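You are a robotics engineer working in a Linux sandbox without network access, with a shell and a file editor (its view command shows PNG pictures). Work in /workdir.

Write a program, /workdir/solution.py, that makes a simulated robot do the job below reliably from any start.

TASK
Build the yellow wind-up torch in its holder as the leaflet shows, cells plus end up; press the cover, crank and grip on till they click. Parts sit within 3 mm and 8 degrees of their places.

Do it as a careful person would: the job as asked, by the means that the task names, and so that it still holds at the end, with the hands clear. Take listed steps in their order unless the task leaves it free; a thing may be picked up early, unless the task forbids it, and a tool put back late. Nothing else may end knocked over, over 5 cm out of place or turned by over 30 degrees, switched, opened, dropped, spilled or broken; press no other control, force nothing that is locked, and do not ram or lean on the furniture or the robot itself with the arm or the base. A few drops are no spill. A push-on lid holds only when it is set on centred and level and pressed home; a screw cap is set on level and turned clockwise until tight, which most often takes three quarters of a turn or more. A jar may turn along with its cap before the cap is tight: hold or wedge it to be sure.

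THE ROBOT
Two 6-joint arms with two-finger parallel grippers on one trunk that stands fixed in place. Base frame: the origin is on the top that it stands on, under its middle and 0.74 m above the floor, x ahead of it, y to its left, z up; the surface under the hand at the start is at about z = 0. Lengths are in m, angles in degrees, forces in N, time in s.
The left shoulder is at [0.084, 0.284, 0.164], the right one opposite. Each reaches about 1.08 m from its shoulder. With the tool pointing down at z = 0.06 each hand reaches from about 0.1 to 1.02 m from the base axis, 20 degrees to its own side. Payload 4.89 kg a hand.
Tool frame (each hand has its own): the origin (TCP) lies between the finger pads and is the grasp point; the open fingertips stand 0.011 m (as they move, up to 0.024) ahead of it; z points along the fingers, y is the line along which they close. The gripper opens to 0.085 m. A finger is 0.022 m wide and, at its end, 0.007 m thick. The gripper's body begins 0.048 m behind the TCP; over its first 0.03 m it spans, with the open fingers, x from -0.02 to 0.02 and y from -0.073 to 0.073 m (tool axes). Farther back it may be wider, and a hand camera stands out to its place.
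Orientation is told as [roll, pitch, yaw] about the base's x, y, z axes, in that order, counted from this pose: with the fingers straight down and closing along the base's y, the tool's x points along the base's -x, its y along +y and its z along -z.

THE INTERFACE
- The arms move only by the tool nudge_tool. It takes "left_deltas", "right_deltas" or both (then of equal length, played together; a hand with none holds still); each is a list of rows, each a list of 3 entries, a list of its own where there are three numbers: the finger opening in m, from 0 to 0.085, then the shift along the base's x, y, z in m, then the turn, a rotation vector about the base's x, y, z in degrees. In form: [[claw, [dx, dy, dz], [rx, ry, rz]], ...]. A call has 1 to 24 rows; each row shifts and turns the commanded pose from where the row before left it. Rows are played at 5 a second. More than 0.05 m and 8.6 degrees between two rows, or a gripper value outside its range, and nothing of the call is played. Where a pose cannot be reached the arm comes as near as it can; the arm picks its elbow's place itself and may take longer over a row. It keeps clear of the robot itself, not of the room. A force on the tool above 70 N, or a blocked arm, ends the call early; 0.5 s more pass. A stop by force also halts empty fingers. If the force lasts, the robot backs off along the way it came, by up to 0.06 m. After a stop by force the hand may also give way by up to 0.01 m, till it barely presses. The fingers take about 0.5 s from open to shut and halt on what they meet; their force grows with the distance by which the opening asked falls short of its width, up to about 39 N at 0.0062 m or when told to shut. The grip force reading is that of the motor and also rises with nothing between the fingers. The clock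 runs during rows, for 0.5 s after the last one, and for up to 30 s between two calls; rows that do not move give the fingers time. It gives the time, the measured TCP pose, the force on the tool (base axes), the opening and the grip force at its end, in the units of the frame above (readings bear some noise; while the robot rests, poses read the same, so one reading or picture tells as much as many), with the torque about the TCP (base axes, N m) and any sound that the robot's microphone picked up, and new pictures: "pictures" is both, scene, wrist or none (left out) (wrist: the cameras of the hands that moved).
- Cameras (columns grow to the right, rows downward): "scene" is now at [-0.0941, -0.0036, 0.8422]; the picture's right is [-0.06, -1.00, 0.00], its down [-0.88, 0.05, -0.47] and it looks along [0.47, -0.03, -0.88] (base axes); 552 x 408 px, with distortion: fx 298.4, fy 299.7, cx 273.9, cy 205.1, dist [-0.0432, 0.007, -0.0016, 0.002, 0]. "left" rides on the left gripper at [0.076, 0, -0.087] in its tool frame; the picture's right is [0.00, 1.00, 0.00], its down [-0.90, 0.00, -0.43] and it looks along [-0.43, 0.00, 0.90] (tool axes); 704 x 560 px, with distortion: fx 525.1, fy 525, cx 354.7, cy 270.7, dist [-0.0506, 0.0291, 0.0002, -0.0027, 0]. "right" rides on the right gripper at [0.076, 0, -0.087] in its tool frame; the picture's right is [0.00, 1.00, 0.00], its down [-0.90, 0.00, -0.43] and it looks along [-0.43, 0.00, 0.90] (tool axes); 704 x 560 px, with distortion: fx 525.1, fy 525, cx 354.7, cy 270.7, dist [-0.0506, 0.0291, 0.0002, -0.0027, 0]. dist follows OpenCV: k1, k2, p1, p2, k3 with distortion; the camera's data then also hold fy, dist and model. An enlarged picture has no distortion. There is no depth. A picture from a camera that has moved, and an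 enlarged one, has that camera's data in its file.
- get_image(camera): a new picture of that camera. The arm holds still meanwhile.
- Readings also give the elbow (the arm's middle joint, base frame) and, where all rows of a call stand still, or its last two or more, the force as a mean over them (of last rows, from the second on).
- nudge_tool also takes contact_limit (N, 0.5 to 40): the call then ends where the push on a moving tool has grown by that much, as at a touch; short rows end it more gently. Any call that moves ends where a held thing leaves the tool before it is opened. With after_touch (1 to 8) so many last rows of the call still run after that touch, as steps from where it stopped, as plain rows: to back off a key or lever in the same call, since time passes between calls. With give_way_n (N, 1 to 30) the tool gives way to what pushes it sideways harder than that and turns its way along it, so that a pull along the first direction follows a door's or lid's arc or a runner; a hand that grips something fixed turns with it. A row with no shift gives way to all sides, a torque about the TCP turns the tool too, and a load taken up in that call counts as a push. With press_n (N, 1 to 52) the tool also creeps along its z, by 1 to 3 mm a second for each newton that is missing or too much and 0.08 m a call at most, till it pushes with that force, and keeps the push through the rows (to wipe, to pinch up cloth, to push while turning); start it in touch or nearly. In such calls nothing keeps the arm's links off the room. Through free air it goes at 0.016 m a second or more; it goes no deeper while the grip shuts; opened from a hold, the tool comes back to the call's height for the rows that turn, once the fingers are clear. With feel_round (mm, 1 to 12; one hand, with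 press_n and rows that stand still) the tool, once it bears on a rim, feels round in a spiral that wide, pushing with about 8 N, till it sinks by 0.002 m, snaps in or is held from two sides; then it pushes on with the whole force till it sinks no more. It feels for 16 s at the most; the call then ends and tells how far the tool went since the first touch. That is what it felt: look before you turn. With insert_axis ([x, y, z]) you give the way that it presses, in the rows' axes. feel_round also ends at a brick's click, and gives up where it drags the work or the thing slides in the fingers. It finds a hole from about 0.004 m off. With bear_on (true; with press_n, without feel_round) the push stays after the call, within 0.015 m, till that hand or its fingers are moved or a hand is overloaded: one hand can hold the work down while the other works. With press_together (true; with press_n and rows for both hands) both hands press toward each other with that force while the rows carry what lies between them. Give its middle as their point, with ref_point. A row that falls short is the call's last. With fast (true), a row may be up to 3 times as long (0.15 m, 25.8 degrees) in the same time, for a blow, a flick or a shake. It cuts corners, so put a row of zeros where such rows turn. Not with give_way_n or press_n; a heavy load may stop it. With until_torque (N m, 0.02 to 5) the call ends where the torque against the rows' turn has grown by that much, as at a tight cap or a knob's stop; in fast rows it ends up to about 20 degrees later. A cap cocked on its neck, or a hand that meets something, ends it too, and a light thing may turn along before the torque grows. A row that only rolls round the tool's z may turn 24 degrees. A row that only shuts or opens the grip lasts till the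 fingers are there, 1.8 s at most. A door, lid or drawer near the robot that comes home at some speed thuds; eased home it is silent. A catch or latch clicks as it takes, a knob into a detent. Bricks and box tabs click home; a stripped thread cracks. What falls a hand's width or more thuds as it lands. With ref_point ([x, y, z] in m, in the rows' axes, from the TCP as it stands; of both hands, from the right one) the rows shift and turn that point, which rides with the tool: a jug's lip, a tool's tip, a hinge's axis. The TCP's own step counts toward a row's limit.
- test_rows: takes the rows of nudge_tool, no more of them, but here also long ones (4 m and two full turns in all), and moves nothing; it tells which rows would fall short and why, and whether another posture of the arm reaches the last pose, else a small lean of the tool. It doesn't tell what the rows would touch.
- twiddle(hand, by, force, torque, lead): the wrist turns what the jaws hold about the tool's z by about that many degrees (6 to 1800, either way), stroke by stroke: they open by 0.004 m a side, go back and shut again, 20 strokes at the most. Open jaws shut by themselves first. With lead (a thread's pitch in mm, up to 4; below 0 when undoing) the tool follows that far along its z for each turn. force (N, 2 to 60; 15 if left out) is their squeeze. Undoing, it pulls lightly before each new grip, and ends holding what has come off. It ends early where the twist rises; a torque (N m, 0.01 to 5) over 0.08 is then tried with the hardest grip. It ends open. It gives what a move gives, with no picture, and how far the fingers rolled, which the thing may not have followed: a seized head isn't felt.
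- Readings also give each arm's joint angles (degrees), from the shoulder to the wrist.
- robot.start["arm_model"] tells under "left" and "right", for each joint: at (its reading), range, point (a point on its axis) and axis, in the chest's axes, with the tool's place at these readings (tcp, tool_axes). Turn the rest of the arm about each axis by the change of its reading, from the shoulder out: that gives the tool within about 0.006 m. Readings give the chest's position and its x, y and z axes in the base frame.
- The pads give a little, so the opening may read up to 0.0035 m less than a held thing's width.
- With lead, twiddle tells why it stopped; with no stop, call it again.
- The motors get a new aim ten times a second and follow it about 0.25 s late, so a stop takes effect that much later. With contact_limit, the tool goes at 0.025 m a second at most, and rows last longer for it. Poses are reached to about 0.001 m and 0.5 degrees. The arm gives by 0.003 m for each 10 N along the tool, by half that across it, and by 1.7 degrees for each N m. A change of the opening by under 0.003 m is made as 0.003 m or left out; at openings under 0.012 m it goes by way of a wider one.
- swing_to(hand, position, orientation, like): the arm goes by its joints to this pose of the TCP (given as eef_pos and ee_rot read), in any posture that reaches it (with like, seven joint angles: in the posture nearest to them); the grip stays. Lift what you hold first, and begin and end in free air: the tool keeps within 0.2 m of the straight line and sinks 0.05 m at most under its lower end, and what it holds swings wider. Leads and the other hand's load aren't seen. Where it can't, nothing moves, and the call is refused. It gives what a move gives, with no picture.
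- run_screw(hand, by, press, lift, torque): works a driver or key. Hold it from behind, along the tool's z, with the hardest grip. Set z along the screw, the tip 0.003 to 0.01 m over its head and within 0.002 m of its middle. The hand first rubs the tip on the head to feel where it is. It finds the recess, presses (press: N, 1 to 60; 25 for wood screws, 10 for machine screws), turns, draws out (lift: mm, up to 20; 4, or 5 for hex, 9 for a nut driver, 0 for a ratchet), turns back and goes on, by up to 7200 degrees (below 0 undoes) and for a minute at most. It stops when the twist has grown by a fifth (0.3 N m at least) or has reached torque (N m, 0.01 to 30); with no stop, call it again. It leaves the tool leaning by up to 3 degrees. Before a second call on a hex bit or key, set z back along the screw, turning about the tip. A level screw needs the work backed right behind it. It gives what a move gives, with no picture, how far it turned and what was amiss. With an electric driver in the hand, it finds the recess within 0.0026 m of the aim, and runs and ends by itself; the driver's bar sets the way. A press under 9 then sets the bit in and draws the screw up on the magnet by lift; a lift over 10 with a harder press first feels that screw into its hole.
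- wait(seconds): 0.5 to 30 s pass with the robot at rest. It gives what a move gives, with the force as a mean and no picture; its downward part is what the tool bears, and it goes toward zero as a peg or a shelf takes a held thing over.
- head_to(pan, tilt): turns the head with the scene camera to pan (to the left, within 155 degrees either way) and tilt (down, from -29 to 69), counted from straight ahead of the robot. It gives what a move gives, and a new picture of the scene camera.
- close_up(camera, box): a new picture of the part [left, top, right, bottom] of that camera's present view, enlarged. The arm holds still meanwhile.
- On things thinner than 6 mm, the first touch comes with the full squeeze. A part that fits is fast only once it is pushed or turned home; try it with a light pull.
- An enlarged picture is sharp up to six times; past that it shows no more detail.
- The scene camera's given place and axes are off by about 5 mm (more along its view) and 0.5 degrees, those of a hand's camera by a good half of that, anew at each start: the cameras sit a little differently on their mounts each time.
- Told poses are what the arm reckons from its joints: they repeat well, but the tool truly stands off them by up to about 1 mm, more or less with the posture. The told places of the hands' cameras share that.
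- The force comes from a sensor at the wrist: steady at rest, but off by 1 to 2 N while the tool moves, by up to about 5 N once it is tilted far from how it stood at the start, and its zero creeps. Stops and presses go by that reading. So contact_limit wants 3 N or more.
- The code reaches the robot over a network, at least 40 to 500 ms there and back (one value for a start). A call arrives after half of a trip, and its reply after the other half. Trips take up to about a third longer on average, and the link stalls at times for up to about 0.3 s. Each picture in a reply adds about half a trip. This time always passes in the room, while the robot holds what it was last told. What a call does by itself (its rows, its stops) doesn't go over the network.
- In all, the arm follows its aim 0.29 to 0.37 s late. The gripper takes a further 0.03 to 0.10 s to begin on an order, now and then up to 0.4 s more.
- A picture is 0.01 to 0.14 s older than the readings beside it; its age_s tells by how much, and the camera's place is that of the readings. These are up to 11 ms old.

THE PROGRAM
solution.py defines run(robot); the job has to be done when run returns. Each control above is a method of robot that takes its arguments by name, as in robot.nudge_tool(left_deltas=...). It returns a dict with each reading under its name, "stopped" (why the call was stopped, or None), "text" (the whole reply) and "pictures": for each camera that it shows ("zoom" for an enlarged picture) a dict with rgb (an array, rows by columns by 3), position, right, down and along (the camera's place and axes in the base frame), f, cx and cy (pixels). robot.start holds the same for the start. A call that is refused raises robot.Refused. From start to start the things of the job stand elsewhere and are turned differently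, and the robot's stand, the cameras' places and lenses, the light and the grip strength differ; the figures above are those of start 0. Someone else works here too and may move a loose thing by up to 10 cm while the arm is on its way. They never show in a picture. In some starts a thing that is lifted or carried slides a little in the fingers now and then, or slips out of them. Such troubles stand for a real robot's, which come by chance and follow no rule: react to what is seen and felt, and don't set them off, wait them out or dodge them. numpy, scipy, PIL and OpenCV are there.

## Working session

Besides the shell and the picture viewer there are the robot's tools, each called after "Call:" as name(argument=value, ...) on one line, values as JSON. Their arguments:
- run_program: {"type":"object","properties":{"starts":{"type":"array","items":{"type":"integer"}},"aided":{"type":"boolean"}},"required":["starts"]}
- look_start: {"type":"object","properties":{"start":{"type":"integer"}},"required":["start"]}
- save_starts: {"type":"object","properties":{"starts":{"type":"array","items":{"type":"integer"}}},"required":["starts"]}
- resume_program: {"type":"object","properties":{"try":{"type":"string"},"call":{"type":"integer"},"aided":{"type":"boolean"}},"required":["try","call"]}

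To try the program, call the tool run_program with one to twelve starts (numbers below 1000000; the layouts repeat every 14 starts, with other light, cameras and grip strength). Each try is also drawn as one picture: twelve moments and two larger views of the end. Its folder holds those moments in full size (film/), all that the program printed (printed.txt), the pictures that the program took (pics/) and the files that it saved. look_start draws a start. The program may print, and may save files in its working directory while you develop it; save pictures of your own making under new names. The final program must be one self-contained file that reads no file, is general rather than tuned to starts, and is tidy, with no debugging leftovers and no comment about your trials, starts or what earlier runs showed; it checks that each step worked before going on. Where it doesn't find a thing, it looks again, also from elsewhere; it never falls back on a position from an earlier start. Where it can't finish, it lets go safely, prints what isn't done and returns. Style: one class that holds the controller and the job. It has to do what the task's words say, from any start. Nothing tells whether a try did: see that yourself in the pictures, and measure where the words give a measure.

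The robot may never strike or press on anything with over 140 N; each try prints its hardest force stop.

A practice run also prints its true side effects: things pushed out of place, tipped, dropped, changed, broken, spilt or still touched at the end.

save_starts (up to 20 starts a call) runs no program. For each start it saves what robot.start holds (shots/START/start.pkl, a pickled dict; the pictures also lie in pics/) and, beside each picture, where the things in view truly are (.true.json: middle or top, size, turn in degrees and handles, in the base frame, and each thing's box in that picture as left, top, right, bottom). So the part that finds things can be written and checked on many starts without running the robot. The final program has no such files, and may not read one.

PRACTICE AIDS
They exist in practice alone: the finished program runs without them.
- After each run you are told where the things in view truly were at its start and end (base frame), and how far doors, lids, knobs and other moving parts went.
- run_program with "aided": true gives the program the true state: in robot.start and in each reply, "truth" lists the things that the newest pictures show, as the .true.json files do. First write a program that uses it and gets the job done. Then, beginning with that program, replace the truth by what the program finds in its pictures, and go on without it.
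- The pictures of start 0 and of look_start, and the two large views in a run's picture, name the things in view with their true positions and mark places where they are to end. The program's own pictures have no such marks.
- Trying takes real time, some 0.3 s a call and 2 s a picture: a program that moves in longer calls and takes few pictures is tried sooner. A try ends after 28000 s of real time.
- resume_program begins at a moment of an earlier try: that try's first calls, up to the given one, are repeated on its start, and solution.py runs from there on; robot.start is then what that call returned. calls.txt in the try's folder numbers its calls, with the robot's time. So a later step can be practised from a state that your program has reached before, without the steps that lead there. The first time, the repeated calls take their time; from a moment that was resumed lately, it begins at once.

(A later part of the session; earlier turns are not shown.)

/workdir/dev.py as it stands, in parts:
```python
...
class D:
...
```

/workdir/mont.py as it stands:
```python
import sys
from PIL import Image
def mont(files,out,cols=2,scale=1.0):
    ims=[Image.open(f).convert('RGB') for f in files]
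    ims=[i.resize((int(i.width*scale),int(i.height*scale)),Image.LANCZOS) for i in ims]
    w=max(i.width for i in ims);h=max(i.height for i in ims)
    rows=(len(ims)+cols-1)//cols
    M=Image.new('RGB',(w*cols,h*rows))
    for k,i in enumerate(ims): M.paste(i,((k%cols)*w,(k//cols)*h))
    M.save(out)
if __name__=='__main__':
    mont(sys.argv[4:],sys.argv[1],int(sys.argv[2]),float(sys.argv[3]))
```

```bash
cd /workdir; cut -c1-260 runs/003_start0/printed.txt | head -130; ls runs/003_start0/pics/*.png; P=runs/003_start0/pics; python3 mont.py tmp/a.png 3 0.9 $(ls $P/*.png | tail -n +4)
```

```text
clock: 1.1
left_eef_pos: [0.5797, 0.3779, 0.3408]
left_ee_rot: [0.0, -0.1, 0.0]
left_contact_force: [0.2, 0.2, -0.5]
left_ft_torque: [-0.02, 0.01, 0.02]
left_gripper_width: 0.085
left_grasp_force: 0.2
left_joint angles: [-10.3, 1.6, 0.0, 89.3, 91.0, 90.0, -10.2]
left_elbow: [0.0728, 0.4149, 0.5889]
right_eef_pos: [0.5465, -0.1226, 0.2953]
right_ee_rot: [0.1, 0.0, 0.0]
right_contact_force: [0.2, -0.1, 0.2]
right_ft_torque: [0.0, 0.01, 0.0]
right_gripper_width: 0.085
right_grasp_force: 0.0
right_joint angles: [17.8, 8.8, 0.0, 88.1, 96.9, 89.9, 17.8]
right_elbow: [0.1199, -0.393, 0.584]
left joints allow a turn about the tool's z of: [160.0, -180.0]
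chest position: [0.0, 0.0, 0.164]
chest axes: [[1.0, 0.0, 0.0], [0.0, 1.0, 0.0], [0.0, 0.0, 1.0]]
head pan, tilt: [-3.1, 62.0]
3.353527069091797
taken dict_keys(['stopped', 'text', 'taken', 'truth', 'pictures']) {'position': array([0.1987, 0.2258, 0.3073]), 'right': array([ 1.    ,  0.0045, -0.0016]), 'down': array([ 0.0047, -0.904 ,  0.4274]), 'along': array([ 5.000e-04, -4.274e-01, -9.041e-01]), 'f':
4.247335433959961
STOP stopped in row 8 (right hand): the arm was blocked (forearm on something outside); the commanded pose is now the measured one
short right [0.2, -0.2, 0.22] [ 0.2246 -0.2243  0.2772] clock: 16.5
left_eef_pos: [0.1496, 0.149, 0.22]
left_ee_rot: [-0.1, 0.1, -179.7]
left_contact_force: [0.3, -0.6, -0.1]
left_ft_torque: [0.09, 0.02, 0.01]
left_gripper_width: 0.085
left_grasp_force: 0.0
left_joint angles: [43.8, -33.7, 0.0, 131.8, 98.1, 90.1, -135.9]
left_elbow: [-0.1148, 0.5779, 0.518]
right_eef_pos: [0.2246, -0.2243, 0.2772]
right_ee_rot: [0.0, 0.3, 46.5]
right_contact_force: [0.7, -0.5, 0.1]
right_ft_torque: [0.08, 0.14, 0.05]
right_gripper_width: 0.085
right_grasp_force: 0.1
right_joint angles: [18.5, -39.7, 0.0, 125.5, 85.6, 90.1, -28.0]
right_elbow: [-0.2001, -0.5, 0.4908]
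right joints allow a turn about the tool's z of: [200.0, -140.0]
the right forearm leant on something, up to 28 N
chest position: [0.0, 0.0, 0.164]
chest axes: [[1.0, 0.0, 0.0001], [0.0, 1.0, -0.0001], [-0.0001, 0.0001, 1.0]]
head pan, tilt: [-3.1, 62.0]
stops so far: 1
stopped in row 8 (right hand): the arm was blocked (forearm on something outside); the commanded pose is now the measured one
STOP stopped in row 2 (right hand): the arm was blocked (forearm on something outside); the commanded pose is now the measured one
short right [0.15, -0.17, 0.22] [ 0.2249 -0.2239  0.2764] clock: 17.6
left_eef_pos: [0.1496, 0.149, 0.22]
left_ee_rot: [-0.1, 0.1, -179.7]
left_contact_force: [0.2, -0.7, 0.3]
left_ft_torque: [0.11, 0.0, 0.01]
left_gripper_width: 0.085
left_grasp_force: 0.0
left_joint angles: [43.9, -33.7, 0.0, 131.8, 98.1, 90.1, -135.9]
left_elbow: [-0.1148, 0.5779, 0.518]
right_eef_pos: [0.2249, -0.2239, 0.2764]
right_ee_rot: [0.0, 0.2, 48.4]
right_contact_force: [1.2, -0.5, 0.2]
right_ft_torque: [0.06, 0.21, 0.02]
right_gripper_width: 0.085
right_grasp_force: 0.1
right_joint angles: [18.5, -39.7, 0.0, 125.7, 85.8, 90.1, -29.9]
right_elbow: [-0.2001, -0.5, 0.4908]
right joints allow a turn about the tool's z of: [200.0, -140.0]
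the right forearm leant on something, up to 60 N
chest position: [0.0, 0.0, 0.164]
chest axes: [[1.0, 0.0, 0.0002], [0.0, 1.0, -0.0003], [-0.0002, 0.0003, 1.0]]
head pan, tilt: [-3.1, 62.0]
hardest press of base, trunk or arm so far: 59 N
stops so far: 2
stopped in row 2 (right hand): the arm was blocked (forearm on something outside); the commanded pose is now the measured one
left [0.02, 0.245, 0.01] 0 left hand would fall short: row 1, 2 (row 1: the arm would meet the robot's body; short by 0.059 m and 53.0 degrees; no clear posture reaches the last pose from here; it does with the tool turned by [0.0, -15.0, 0.0] degrees about th
left [0.02, 0.245, 0.01] -90 left hand would fall short: row 1, 2 (row 1: the arm would meet the robot's body; short by 0.072 m and 33.0 degrees; no clear posture reaches the last pose from here; it does with the tool turned by [0.0, -15.0, 0.0] degrees about 
left [0.02, 0.245, 0.01] -179 left hand would fall short: row 1, 2 (row 1: the arm would meet the robot's body; short by 0.046 m and 0.0 degrees; another posture of the arm reaches the last pose)
left [0.02, 0.245, 0.01] 90 left hand would fall short: row 1, 2 (row 1: joint 6 at its end (1 is at the shoulder); short by 0.103 m and 47.0 degrees; no clear posture reaches the last pose from here; it does with the tool turned by [0.0, -15.0, 0.0] degrees a
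left [-0.01, 0.27, 0.01] 0 left hand would fall short: row 1, 2 (row 1: the arm would meet the robot's body; short by 0.086 m and 66.0 degrees; no clear posture reaches the last pose from here; it does with the tool turned by [0.0, -15.0, 0.0] degrees about th
left [-0.01, 0.27, 0.01] -90 left hand would fall short: row 1, 2 (row 1: the arm would meet the robot's body; short by 0.109 m and 42.0 degrees; no clear posture reaches the last pose from here; it does with the tool turned by [30.0, 0.0, 0.0] degrees about t
left [-0.01, 0.27, 0.01] -179 left hand would fall short: row 1, 2 (row 1: the arm would meet the robot's body; short by 0.086 m and 0.0 degrees; no clear posture reaches the last pose from here; it does with the tool turned by [15.0, 0.0, 0.0] degrees about t
left [-0.01, 0.27, 0.01] 90 left hand would fall short: row 1, 2 (row 1: joint 6 at its end (1 is at the shoulder); short by 0.117 m and 46.0 degrees; no clear posture reaches the last pose from here; it does with the tool turned by [0.0, -15.0, 0.0] degrees a
left [0.08, 0.23, 0.01] 0 left hand would fall short: row 1, 2 (row 1: the arm would meet the robot's body; short by 0.033 m and 37.0 degrees; another posture of the arm reaches the last pose)
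left [0.08, 0.23, 0.01] -90 left hand would fall short: row 1, 2 (row 1: the arm would meet the robot's body; short by 0.032 m and 18.0 degrees; another posture of the arm reaches the last pose)
left [0.08, 0.23, 0.01] -179 left hand would fall short: row 2 (row 2: the arm would meet the robot's body; short by 0.075 m and 0.0 degrees; another posture of the arm reaches the last pose)
left [0.08, 0.23, 0.01] 90 left hand would fall short: row 1, 2 (row 1: joint 6 at its end (1 is at the shoulder); short by 0.091 m and 51.0 degrees; another posture of the arm reaches the last pose)
left [0.16, 0.32, 0.01] 0 left hand would fall short: row 1, 2 (row 1: the arm would meet the robot's body; short by 0.094 m and 81.0 degrees; no clear posture reaches the last pose from here)
left [0.16, 0.32, 0.01] -90 left hand would fall short: row 1, 2 (row 1: the arm would meet the robot's body; short by 0.098 m and 42.0 degrees; no clear posture reaches the last pose from here; it does with the tool turned by [15.0, 0.0, 0.0] degrees about th
left [0.16, 0.32, 0.01] -179 left hand would fall short: row 1, 2 (row 1: the arm would meet the robot's body; short by 0.064 m and 0.0 degrees; no clear posture reaches the last pose from here; it does with the tool turned by [15.0, 0.0, 0.0] degrees about th
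left [0.16, 0.32, 0.01] 90 left hand would fall short: row 1, 2 (row 1: joint 6 at its end (1 is at the shoulder); short by 0.143 m and 61.0 degrees; no clear posture reaches the last pose from here; it does with the tool turned by [15.0, 0.0, 0.0] degrees abo
left [0.0, 0.08, 0.01] 0 left hand would fall short: row 1, 2 (row 1: the arm would meet the robot's body; short by 0.027 m and 23.0 degrees; no clear posture reaches the last pose from here)
left [0.0, 0.08, 0.01] -90 every row is in reach
left [0.0, 0.08, 0.01] -179 left hand would fall short: row 1, 2 (row 1: the arm would meet the robot's body; short by 0.02 m and 0.0 degrees; no clear posture reaches the last pose from here)
left [0.0, 0.08, 0.01] 90 left hand would fall short: row 1, 2 (row 1: joint 6 at its end (1 is at the shoulder); short by 0.054 m and 24.0 degrees; no clear posture reaches the last pose from here; it does with the tool turned by [-21.0, -21.0, 0.0] degrees a
left [-0.03, 0.088, 0.01] 0 left hand would fall short: row 1, 2 (row 1: the arm would meet the robot's body; short by 0.019 m and 15.0 degrees; no clear posture reaches the last pose from here)
left [-0.03, 0.088, 0.01] -90 every row is in reach
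left [-0.03, 0.088, 0.01] -179 left hand would fall short: row 1, 2 (row 1: the arm would meet the robot's body; short by 0.025 m and 0.0 degrees; no clear posture reaches the last pose from here)
left [-0.03, 0.088, 0.01] 90 left hand would fall short: row 1, 2 (row 1: joint 6 at its end (1 is at the shoulder); short by 0.046 m and 19.0 degrees; no clear posture reaches the last pose from here; it does with the tool turned by [-15.0, 0.0, 0.0] degrees 
left [0.03, 0.07, 0.01] 0 left hand would fall short: row 1, 2 (row 1: the arm would meet the robot's body; short by 0.012 m and 11.0 degrees; no clear posture reaches the last pose from here)
left [0.03, 0.07, 0.01] -90 left hand would fall short: row 2 (row 2: the arm would meet the robot's body; short by 0.011 m and 0.0 degrees; no clear posture reaches the last pose from here; it does with the tool turned by [0.0, 15.0, 0.0] degrees about the ba
left [0.03, 0.07, 0.01] -179 left hand would fall short: row 1, 2 (row 1: the arm would meet the robot's body; short by 0.006 m and 0.0 degrees; no clear posture reaches the last pose from here)
left [0.03, 0.07, 0.01] 90 left hand would fall short: row 1, 2 (row 1: joint 6 at its end (1 is at the shoulder); short by 0.061 m and 30.0 degrees; no clear posture reaches the last pose from here; it does with the tool turned by [-15.0, 0.0, 0.0] degrees ab
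left [0.16, -0.07, 0.01] 0 every row is in reach
left [0.16, -0.07, 0.01] -90 every row is in reach
left [0.16, -0.07, 0.01] -179 every row is in reach
left [0.16, -0.07, 0.01] 90 left hand would fall short: row 1, 2 (row 1: joint 6 at its end (1 is at the shoulder); short by 0.098 m and 36.0 degrees; another posture of the arm reaches the last pose)
right [0.02, -0.245, 0.01] 0 right hand would fall short: row 1, 2 (row 1: the arm would meet the robot's body; short by 0.082 m and 15.0 degrees; no clear posture reaches the last pose from here; it does with the tool turned by [0.0, -15.0, 0.0] degrees about
right [0.02, -0.245, 0.01] 90 right hand would fall short: row 1, 2 (row 1: the arm would meet the robot's body; short by 0.093 m and 14.0 degrees; no clear posture reaches the last pose from here; it does with the tool turned by [0.0, -15.0, 0.0] degrees abou
right [0.02, -0.245, 0.01] 179 right hand would fall short: row 1, 2 (row 1: the arm would meet the robot's body; short by 0.134 m and 64.0 degrees; no clear posture reaches the last pose from here; it does with the tool turned by [0.0, -15.0, 0.0] degrees abo
right [0.02, -0.245, 0.01] -90 right hand would fall short: row 1, 2 (row 1: the arm would meet the robot's body; short by 0.121 m and 62.0 degrees; no clear posture reaches the last pose from here; it does with the tool turned by [0.0, -15.0, 0.0] degrees abo
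right [-0.01, -0.27, 0.01] 0 right hand would fall short: row 1, 2 (row 1: the arm would meet the robot's body; short by 0.11 m and 18.0 degrees; no clear posture reaches the last pose from here; it does with the tool turned by [0.0, -15.0, 0.0] degrees about 
right [-0.01, -0.27, 0.01] 90 right hand would fall short: row 1, 2 (row 1: the arm would meet the robot's body; short by 0.158 m and 22.0 degrees; no clear posture reaches the last pose from here; it does with the tool turned by [-21.0, -21.0, 0.0] degrees ab
right [-0.01, -0.27, 0.01] 179 right hand would fall short: row 1, 2 (row 1: the arm would meet the robot's body; short by 0.176 m and 77.0 degrees; no clear posture reaches the last pose from here; it does with the tool turned by [0.0, -15.0, 0.0] degrees abo
right [-0.01, -0.27, 0.01] -90 right hand would fall short: row 1, 2 (row 1: the arm would meet the robot's body; short by 0.157 m and 73.0 degrees; no clear posture reaches the last pose from here; it does with the tool turned by [0.0, -15.0, 0.0] degrees abo
right [0.08, -0.23, 0.01] 0 right hand would fall short: row 1, 2 (row 1: the arm would meet the robot's body; short by 0.05 m and 11.0 degrees; another posture of the arm reaches the last pose)
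right [0.08, -0.23, 0.01] 90 right hand would fall short: row 1, 2 (row 1: the arm would meet the robot's body; short by 0.044 m and 8.0 degrees; another posture of the arm reaches the last pose)
right [0.08, -0.23, 0.01] 179 right hand would fall short: row 1, 2 (row 1: the arm would meet the robot's body; short by 0.079 m and 45.0 degrees; another posture of the arm reaches the last pose)
right [0.08, -0.23, 0.01] -90 right hand would fall short: row 1, 2 (row 1: the arm would meet the robot's body; short by 0.078 m and 47.0 degrees; another posture of the arm reaches the last pose)
right [0.16, -0.32, 0.01] 0 right hand would fall short: row 1, 2 (row 1: the arm would meet the robot's body; short by 0.069 m and 16.0 degrees; no clear posture reaches the last pose from here)
right [0.16, -0.32, 0.01] 90 right hand would fall short: row 1, 2 (row 1: the arm would meet the robot's body; short by 0.098 m and 20.0 degrees; no clear posture reaches the last pose from here; it does with the tool turned by [-15.0, 0.0, 0.0] degrees about
right [0.16, -0.32, 0.01] 179 right hand would fall short: row 1, 2 (row 1: the arm would meet the robot's body; short by 0.095 m and 59.0 degrees; no clear posture reaches the last pose from here; it does with the tool turned by [-15.0, 0.0, 0.0] degrees abou
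right [0.16, -0.32, 0.01] -90 right hand would fall short: row 1, 2 (row 1: the arm would meet the robot's body; short by 0.077 m and 50.0 degrees; no clear posture reaches the last pose from here; it does with the tool turned by [-15.0, 0.0, 0.0] degrees abou
right [0.0, -0.08, 0.01] 0 right hand would fall short: row 1, 2 (row 1: the arm would meet the robot's body; short by 0.021 m and 3.0 degrees; no clear posture reaches the last pose from here)
right [0.0, -0.08, 0.01] 90 every row is in reach
right [0.0, -0.08, 0.01] 179 right hand would fall short: row 1, 2 (row 1: the arm would meet the robot's body; short by 0.013 m and 5.0 degrees; no clear posture reaches the last pose from here)
right [0.0, -0.08, 0.01] -90 right hand would fall short: row 1, 2 (row 1: the arm would meet the robot's body; short by 0.037 m and 16.0 degrees; no clear posture reaches the last pose from here; it does with the tool turned by [30.0, 0.0, 0.0] degrees about 
right [-0.03, -0.088, 0.01] 0 right hand would fall short: row 1, 2 (row 1: the arm would meet the robot's body; short by 0.017 m and 2.0 degrees; no clear posture reaches the last pose from here)
right [-0.03, -0.088, 0.01] 90 every row is in reach
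right [-0.03, -0.088, 0.01] 179 right hand would fall short: row 1, 2 (row 1: the arm would meet the robot's body; short by 0.015 m and 6.0 degrees; no clear posture reaches the last pose from here)
runs/003_start0/pics/000_left.png
runs/003_start0/pics/000_right.png
runs/003_start0/pics/000_scene.png
runs/003_start0/pics/005_left.png
runs/003_start0/pics/006_scene.png
runs/003_start0/pics/008_left.png
runs/003_start0/pics/010_left.png
runs/003_start0/pics/015_right.png
runs/003_start0/pics/017_right.png
runs/003_start0/pics/018_scene.png
```

View /workdir/tmp/a.png

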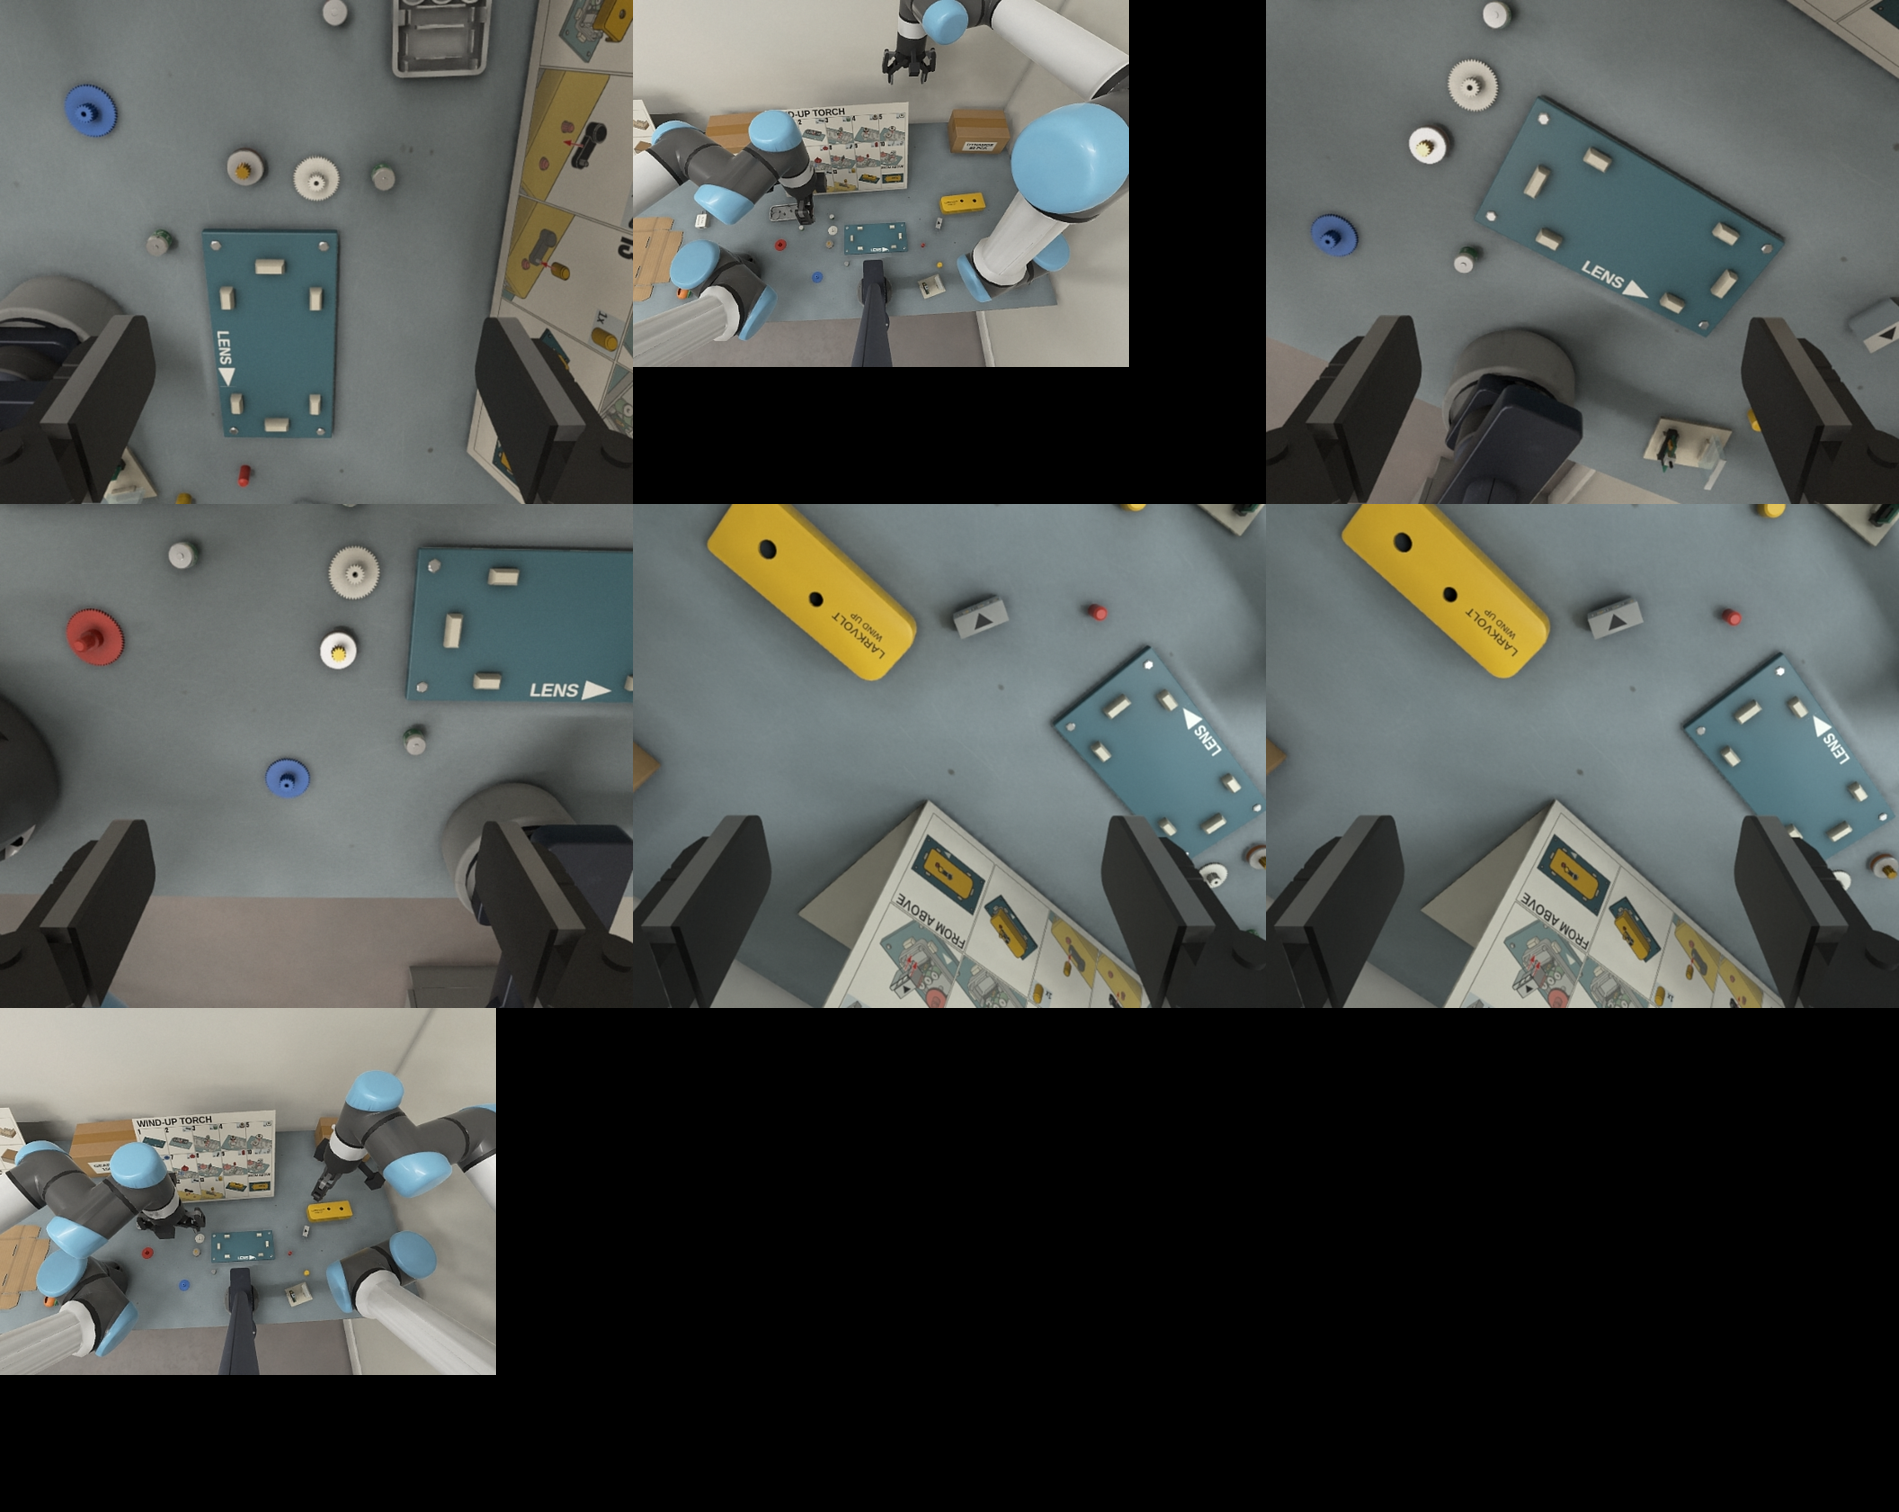

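```bash
cd /workdir
python3 - <<'EOF'
import json,pickle,numpy as np
np.set_printoptions(precision=4,suppress=True,linewidth=200)
for s in range(14):
    d=pickle.load(open(f'shots/{s}/start.pkl','rb'))
    m=d['arm_model']
    sc=d['pictures']['scene']
    print(s,m['left']['point'][0],m['right']['point'][0],m['left']['at'],m['right']['at'],sc['f'],sc['rgb'].shape,d['pictures']['left']['f'],d['pictures']['right']['f'],d['pictures']['left']['rgb'].shape, d['pictures']['left']['dist'])
EOF
python3 mont.py tmp/a.png 2 1.7 shots/{1,4,7,10}/pics/000_scene.png
```

```text
0 [0.06, 0.42, 0.0] [0.06, -0.42, 0.0] [-10.18, 2.65, 0.0, 95.33, 97.96, 90.0, -10.16] [17.82, 8.78, 0.0, 88.07, 96.92, 89.92, 17.81] 298.4 (408, 552, 3) 525.1 525.1 (560, 704, 3) [-0.0506  0.0291  0.0002 -0.0027  0.    ]
1 [0.06, 0.42, 0.0] [0.06, -0.42, 0.0] [-9.58, 0.16, 0.0, 105.26, 105.47, 89.98, -9.52] [16.34, 6.87, 0.0, 84.89, 91.79, 89.98, 16.3] 284.2 (408, 552, 3) 525.1 525.1 (560, 704, 3) [-0.0506  0.0291  0.0002 -0.0027  0.    ]
2 [0.06, 0.42, 0.0] [0.06, -0.42, 0.0] [-0.58, 0.47, 0.0, 93.48, 93.92, 89.99, -0.56] [8.25, -1.35, 0.0, 95.96, 94.66, 89.96, 8.27] 269.2 (408, 552, 3) 525.1 525.1 (560, 704, 3) [-0.0506  0.0291  0.0002 -0.0027  0.    ]
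3 [0.06, 0.42, 0.0] [0.06, -0.42, 0.0] [0.62, -7.62, 0.0, 109.82, 102.2, 89.99, 0.63] [23.02, 14.37, 0.0, 78.27, 92.7, 89.98, 22.97] 231.3 (408, 552, 3) 525.1 525.1 (560, 704, 3) [-0.0506  0.0291  0.0002 -0.0027  0.    ]
4 [0.06, 0.42, 0.0] [0.06, -0.42, 0.0] [8.47, -1.21, 0.0, 93.76, 92.64, 90.05, 8.42] [11.64, 2.0, 0.0, 89.67, 91.66, 89.96, 11.65] 276.1 (408, 552, 3) 525.1 525.1 (560, 704, 3) [-0.0506  0.0291  0.0002 -0.0027  0.    ]
5 [0.06, 0.42, 0.0] [0.06, -0.42, 0.0] [-14.96, 0.07, 0.0, 101.67, 101.72, 90.02, -14.92] [18.33, 9.18, 0.0, 83.58, 92.74, 90.04, 18.37] 259.3 (408, 552, 3) 525.1 525.1 (560, 704, 3) [-0.0506  0.0291  0.0002 -0.0027  0.    ]
6 [0.06, 0.42, 0.0] [0.06, -0.42, 0.0] [-9.97, -12.03, 0.0, 107.63, 95.61, 89.98, -10.0] [23.39, 15.92, 0.0, 85.79, 101.74, 89.97, 23.42] 233.6 (408, 552, 3) 525.1 525.1 (560, 704, 3) [-0.0506  0.0291  0.0002 -0.0027  0.    ]
7 [0.06, 0.42, 0.0] [0.06, -0.42, 0.0] [25.87, 17.69, 0.0, 74.12, 91.69, 90.07, 25.81] [-26.18, -5.42, 0.0, 105.95, 100.5, 90.0, -26.23] 270.3 (408, 552, 3) 525.1 525.1 (560, 704, 3) [-0.0506  0.0291  0.0002 -0.0027  0.    ]
8 [0.06, 0.42, 0.0] [0.06, -0.42, 0.0] [-19.47, -0.05, 0.0, 97.62, 97.54, 90.02, -19.45] [14.6, 5.14, 0.0, 88.87, 94.09, 89.93, 14.63] 232.2 (408, 552, 3) 525.1 525.1 (560, 704, 3) [-0.0506  0.0291  0.0002 -0.0027  0.    ]
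9 [0.06, 0.42, 0.0] [0.06, -0.42, 0.0] [4.49, -5.03, 0.0, 99.49, 94.32, 90.36, 4.33] [14.26, 5.45, 0.0, 94.36, 99.8, 90.01, 14.23] 294.7 (408, 552, 3) 525.1 525.1 (560, 704, 3) [-0.0506  0.0291  0.0002 -0.0027  0.    ]
10 [0.06, 0.42, 0.0] [0.06, -0.42, 0.0] [-2.19, -11.39, 0.0, 101.71, 90.28, 90.0, -2.23] [17.08, 7.75, 0.0, 84.48, 92.24, 89.99, 17.05] 270.0 (408, 552, 3) 525.1 525.1 (560, 704, 3) [-0.0506  0.0291  0.0002 -0.0027  0.    ]
11 [0.06, 0.42, 0.0] [0.06, -0.42, 0.0] [-1.77, -10.58, 0.0, 108.52, 97.91, 89.98, -1.95] [15.6, 7.24, 0.0, 94.05, 101.31, 89.97, 15.72] 283.4 (408, 552, 3) 525.1 525.1 (560, 704, 3) [-0.0506  0.0291  0.0002 -0.0027  0.    ]
12 [0.06, 0.42, 0.0] [0.06, -0.42, 0.0] [8.49, -1.25, 0.0, 93.88, 92.69, 89.98, 8.47] [13.94, 4.66, 0.0, 91.6, 96.34, 89.96, 13.98] 230.5 (408, 552, 3) 525.1 525.1 (560, 704, 3) [-0.0506  0.0291  0.0002 -0.0027  0.    ]
13 [0.06, 0.42, 0.0] [0.06, -0.42, 0.0] [-12.4, -9.71, 0.0, 106.68, 96.98, 90.01, -12.35] [16.06, 6.72, 0.0, 86.44, 93.15, 90.0, 16.07] 250.0 (408, 552, 3) 525.1 525.1 (560, 704, 3) [-0.0506  0.0291  0.0002 -0.0027  0.    ]
```

View /workdir/tmp/a.png

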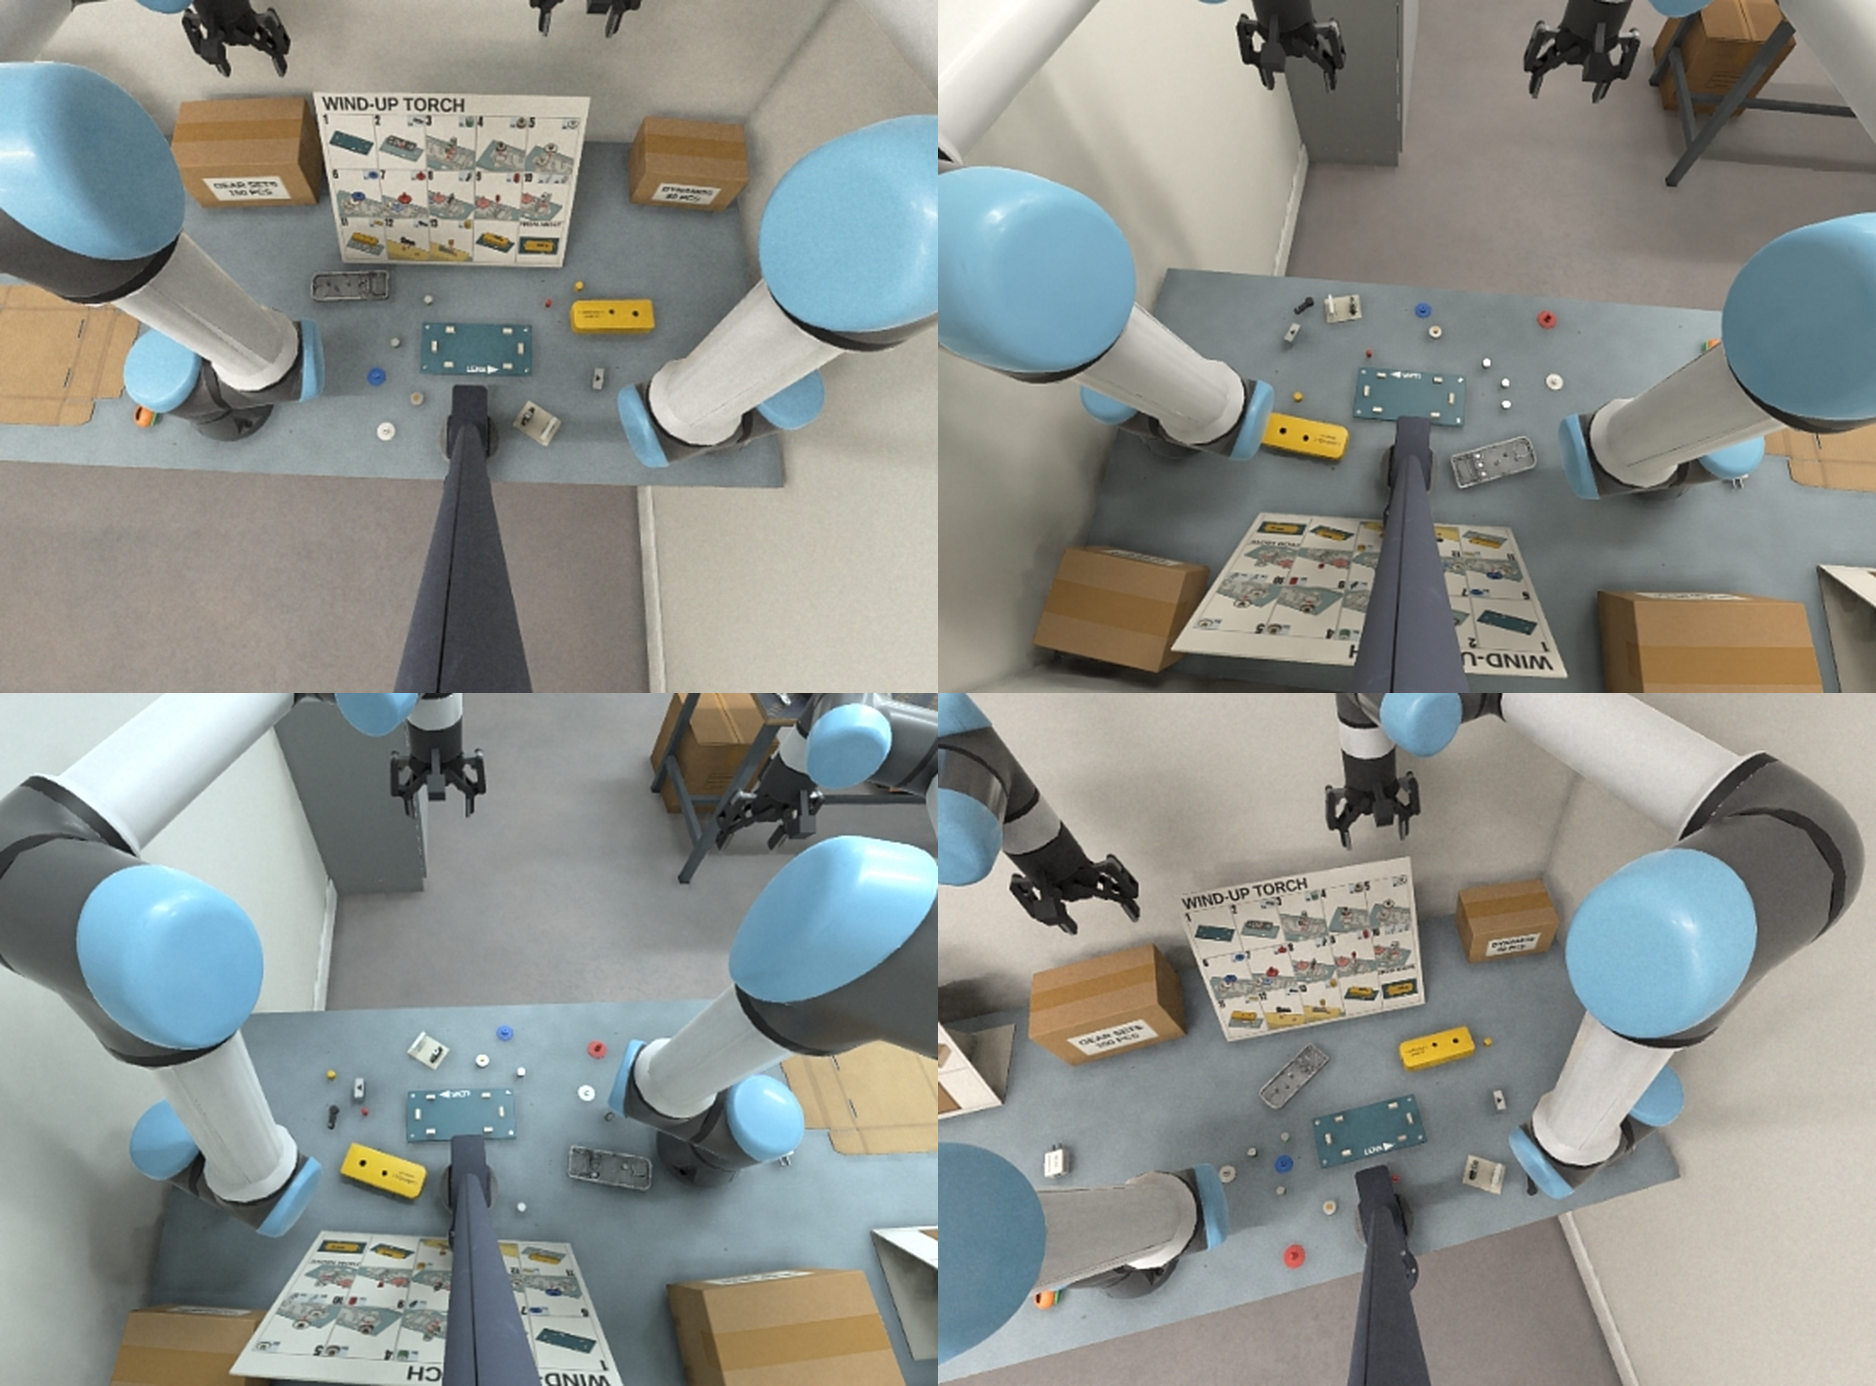

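```bash
cd /workdir; cat > geo.py <<'EOF'
import numpy as np, cv2, json, pickle
from PIL import Image
np.set_printoptions(precision=4,suppress=True,linewidth=200)
class Cam:
    def __init__(s,d):
        s.p=np.array(d['position'],float); A=np.array([d['right'],d['down'],d['along']],float)
        U,_,V=np.linalg.svd(A); s.A=U@V
        s.K=np.array([[d['f'],0,d['cx']],[0,d.get('fy',d['f']),d['cy']],[0,0,1.]])
        s.dist=np.array(d.get('dist',np.zeros(5)),float); s.rgb=d.get('rgb')
    def rays(s,uv):
        n=cv2.undistortPoints(np.array(uv,float).reshape(-1,1,2),s.K,s.dist).reshape(-1,2)
        return np.c_[n,np.ones(len(n))]@s.A
    def back(s,uv,z):
        r=s.rays(uv); return s.p+r*((z-s.p[2])/r[:,2])[:,None]
    def proj(s,P):
        v=(np.array(P,float).reshape(-1,3)-s.p)@s.A.T
        return cv2.projectPoints(v,np.zeros(3),np.zeros(3),s.K,s.dist)[0].reshape(-1,2)
def load(f):
    d=json.load(open(f[:-4]+'.json')); d['rgb']=np.array(Image.open(f).convert('RGB')); return Cam(d)
EOF
python3 - <<'EOF'
from geo import *
def f(s,ox,oy,pts):
    c=Cam(pickle.load(open(f'shots/{s}/start.pkl','rb'))['pictures']['scene'])
    for n,u,v,z in pts: print(s,n,c.back([((u-ox)/1.7,(v-oy)/1.7)],z)[0])
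f(1,0,0,[('table front right',783,487,0),('table right mid',740,215,0),('table far',610,142,0),('wall floor',655,600,-0.66),('holder',476,349,0.005),('mastbase l',441,432,0.03),('mastbase r',498,432,0.03)])
f(4,938,0,[('table front left',1168,268,0),('table left',1090,520,0),('wall floor',1290,230,-0.66),('holder',1410,396,0.005),('corner',1025,660,0)])
f(7,0,693,[('table left',160,1230,0),('wall floor',325,950,-0.66),('holder',461,1115,0.005)])
f(10,938,693,[('table front right',1680,1178,0),('wall floor',1610,1300,-0.66),('holder',1370,1130,0.005),('far',1430,917,0)])
c=load('runs/003_start0/pics/000_right.png'); print(c.back([(300,247),(600,249)],0))
EOF
```

```text
1 table front right [-0.0602 -0.5318  0.    ]
1 table right mid [ 0.4694 -0.5369  0.    ]
1 table far [ 0.6411 -0.2842  0.    ]
1 wall floor [-0.3395 -0.538  -0.66  ]
1 holder [ 0.1678 -0.009   0.005 ]
1 mastbase l [0.0134 0.0461 0.03  ]
1 mastbase r [ 0.0162 -0.0484  0.03  ]
4 table front left [0.3606 0.5333 0.    ]
4 table left [-0.1349  0.5422  0.    ]
4 wall floor [ 0.926  0.523 -0.66 ]
4 holder [0.1289 0.0117 0.005 ]
4 corner [-0.3506  0.5853 -0.    ]
7 table left [-0.0563  0.5267  0.    ]
7 wall floor [ 0.9961  0.513  -0.66  ]
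7 holder [ 0.1295 -0.0025  0.005 ]
10 table front right [-0.0654 -0.5417  0.    ]
10 wall floor [-0.3023 -0.5803 -0.66  ]
10 holder [ 0.1615 -0.0167  0.005 ]
10 far [ 0.6404 -0.269   0.    ]
[[ 0.6313 -0.1644  0.    ]
 [ 0.633   0.0754  0.    ]]
```

```bash
cd /workdir; cat > kin.py <<'EOF'
import numpy as np
from scipy.spatial.transform import Rotation as Rot
R0=np.diag([-1.,1.,-1.])
L1,L2,ZS=0.425,0.392,0.164
def rot(axis,a): return Rot.from_rotvec(np.array(axis,float)*np.radians(a)).as_matrix()
def fk(h,q):
    """q: 6 angles; returns dict of points and tool rotation (told orientation matrix)"""
    j1,j2,j4,j5,j6,j7=q
    B=np.array([.06,-.42,ZS]); R1=rot([0,0,1],j1); n=R1[:,1]
    R2=R1@rot([0,1,0],j2); E=B+R2[:,2]*L1
    R3=R1@rot([0,1,0],j2+j4); W=E+R3[:,2]*L2+0.007*n
    R4=R1@rot([0,1,0],j2+j4-j5); W2=W+0.127*n
    R5=R4@rot([-1,0,0],j6-90); W3=W2+R4[:,0]*0.1
    R6=R5@rot([0,0,-1],j7); T=W3-R5[:,2]*0.242
    P=dict(S=B+0.138*n,E=E+.007*n,EU=E+0.138*n,W=W,W2=W2,W3=W3,T=T)
    if h=='left':
        M=np.diag([1.,-1,1]); P={k:M@v for k,v in P.items()}; R6=M@R6@M
    return P,R6
def ikv(h,p,yaw,flip):
    x,y,z=p; 
    if h=='left': y=-y; yaw=-yaw
    dx,dy=x-.06,y+.42; d=np.hypot(dx,dy)
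    if d<0.135: return None
    j1=np.degrees(np.arctan2(dy,dx)-np.arcsin(.134/d)); r=np.sqrt(d*d-.134**2)+(0.1 if flip else -0.1)
    zz=z+.242-ZS; D=np.hypot(r,zz)
    if D>L1+L2: return None
    j4=np.degrees(np.arccos((D*D-L1*L1-L2*L2)/(2*L1*L2)))
    j2=np.degrees(np.arctan2(r,zz)-np.arccos((L1*L1+D*D-L2*L2)/(2*L1*D)))
    j5=j2+j4-(180 if flip else 0); j7=(j1-yaw+(180 if flip else 0)+180)%360-180
    return np.array([j1,j2,j4,j5,-90 if flip else 90,j7])
def q7(q): return [float(v) for v in (q[0],q[1],0,*q[2:])]
def q6(q): return np.array([q[0],q[1],*q[3:]])
if __name__=='__main__':
    import pickle
    np.set_printoptions(precision=4,suppress=True,linewidth=200)
    for s in (0,7,9):
        d=pickle.load(open(f'shots/{s}/start.pkl','rb'))
        for h in('left','right'):
            P,R=fk(h,q6(d['arm_model'][h]['at'])); print(P['T']-d[h+'_eef_pos'],P['E']-d[h+'_elbow'],Rot.from_matrix(R).as_euler('xyz',degrees=True),d[h+'_ee_rot'])
    for h in('left','right'):
      for fl in(0,1):
        q=ikv(h,[.2,.05,.1],30,fl);P,R=fk(h,q);print(q,P['T'],Rot.from_matrix(R).as_euler('xyz',degrees=True))
EOF
python3 kin.py; python3 - <<'EOF'
import json
for s in range(14):
    t=json.load(open(f'/workdir/shots/{s}/pics/000_scene.true.json'))
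    print(s,[(x['name'],x['tilt']) for x in t['things'] if x['tilt']], [x['size'] for x in t['things'] if x['name'] in('leaflet','crank arm')])
EOF
```

```text
[-0.0001 -0.      0.0002] [-0.0003 -0.0002 -0.0004] [-0.0035  0.0197  0.02  ] [0.0, 0.0, 0.0]
[ 0.0002  0.0001 -0.    ] [-0.0002  0.0004 -0.0001] [ 0.0976 -0.0422  0.01  ] [0.1, 0.0, 0.0]
[ 0.0001 -0.     -0.0002] [0.0002 0.0005 0.    ] [ 0.1153  0.0776 -0.06  ] [0.1, 0.1, 0.0]
[-0.0001 -0.0001  0.0001] [0.0002 0.0001 0.0001] [0.0133 0.0269 0.05  ] [0.0, 0.0, 0.1]
[-0.0001 -0.0001  0.0002] [0.0004 0.     0.0001] [ 0.3695  0.1124 -0.1601] [0.4, 0.1, -0.2]
[-0.0002 -0.0001  0.0001] [ 0.0004 -0.0002 -0.    ] [-0.0122  0.0072  0.03  ] [0.0, 0.0, 0.0]
[ 49.4752  -4.4843 133.2975 128.8132  90.      79.4752] [0.2  0.05 0.1 ] [ 0.  0. 30.]
[  49.4752   20.3841  103.8246  -55.7913  -90.     -100.5248] [0.2  0.05 0.1 ] [-0.  0. 30.]
[ 57.5554   8.5981 119.5661 128.1642  90.      27.5554] [0.2  0.05 0.1 ] [ 0.  0. 30.]
[  57.5554   31.9476   85.8198  -62.2326  -90.     -152.4446] [0.2  0.05 0.1 ] [ 0.  0. 30.]
0 [] [[0.42, 0.193, 0.265]]
1 [] [[0.42, 0.193, 0.265]]
2 [] [[0.42, 0.193, 0.265]]
3 [] [[0.044, 0.016, 0.015], [0.42, 0.193, 0.265]]
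4 [] [[0.044, 0.016, 0.015]]
5 [] [[0.044, 0.016, 0.015], [0.42, 0.193, 0.265]]
6 [] [[0.42, 0.193, 0.265]]
7 [] [[0.044, 0.016, 0.015]]
8 [] [[0.42, 0.193, 0.265]]
9 [] [[0.044, 0.016, 0.015], [0.42, 0.193, 0.265]]
10 [] [[0.044, 0.016, 0.015], [0.42, 0.193, 0.265]]
11 [] [[0.42, 0.193, 0.265]]
12 [] [[0.42, 0.193, 0.265]]
13 [] [[0.044, 0.016, 0.015], [0.42, 0.193, 0.265]]
```

```bash
cd /workdir; cat >> dev.py <<'EOF'
    def q(s,h): return q6(s.last[h+'_joint angles'])
    def joints(s,h,q):
        q0=s.q(h); q=np.array(q,float)
        def ok(a,b):
            P=np.array([fk(h,a+(b-a)*t)[0]['T'] for t in np.linspace(0,1,11)])
            d=P[-1]-P[0]; t=np.clip((P-P[0])@d/max(d@d,1e-9),0,1)
            return np.linalg.norm(P-P[0]-t[:,None]*d,axis=1).max()<0.15 and P[:,2].min()>min(P[0,2],P[-1,2])-0.03
        n=1
        while not all(ok(q0+(q-q0)*i/n,q0+(q-q0)*(i+1)/n) for i in range(n)): n+=1
        for i in range(n):
            qi=q0+(q-q0)*(i+1)/n; P,R=fk(h,qi)
            s.last=s.r.swing_to(hand=h,position=P['T'].tolist(),orientation=Rot.from_matrix(R).as_euler('xyz',degrees=True).tolist(),like=q7(qi))
            print('swing',h,qi.round(1),s.q(h),s.last['clock'],s.last['stopped'])
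        s.cmd[h]=(P['T'],R)
from kin import fk,ikv,q6,q7
def names(r): return {(t['name'],)+tuple(t['centre']):t for t in r.get('truth',[])}
EOF
cat > solution.py <<'EOF'
import sys; sys.path.insert(0,'/workdir')
from dev import *
import json
def run(robot):
    d=D(robot)
    for h in('left','right'):
        d.joints(h,[20,0,40,40,90,20])
        d.joints(h,[85,0,12,12,90,0])
    print(d.last['text'])
    r=robot.head_to(pan=0,tilt=69)
    print(r['text'])
    from geo import Cam
    c=Cam(r['pictures']['scene'])
    T=names(r)
    for x in(0.04,0.25):
        for y in(0.23,0,-0.23):
            uv=c.proj([[x+a,y+b,0] for a in(-.125,.125) for b in(-.15,.15)])
            box=[int(v) for v in(*uv.min(0),*uv.max(0))]
            r=robot.close_up(camera='scene',box=box); T.update(names(r))
    json.dump(list(T.values()),open('truth.json','w'))
EOF
```

```text
(no output)
```

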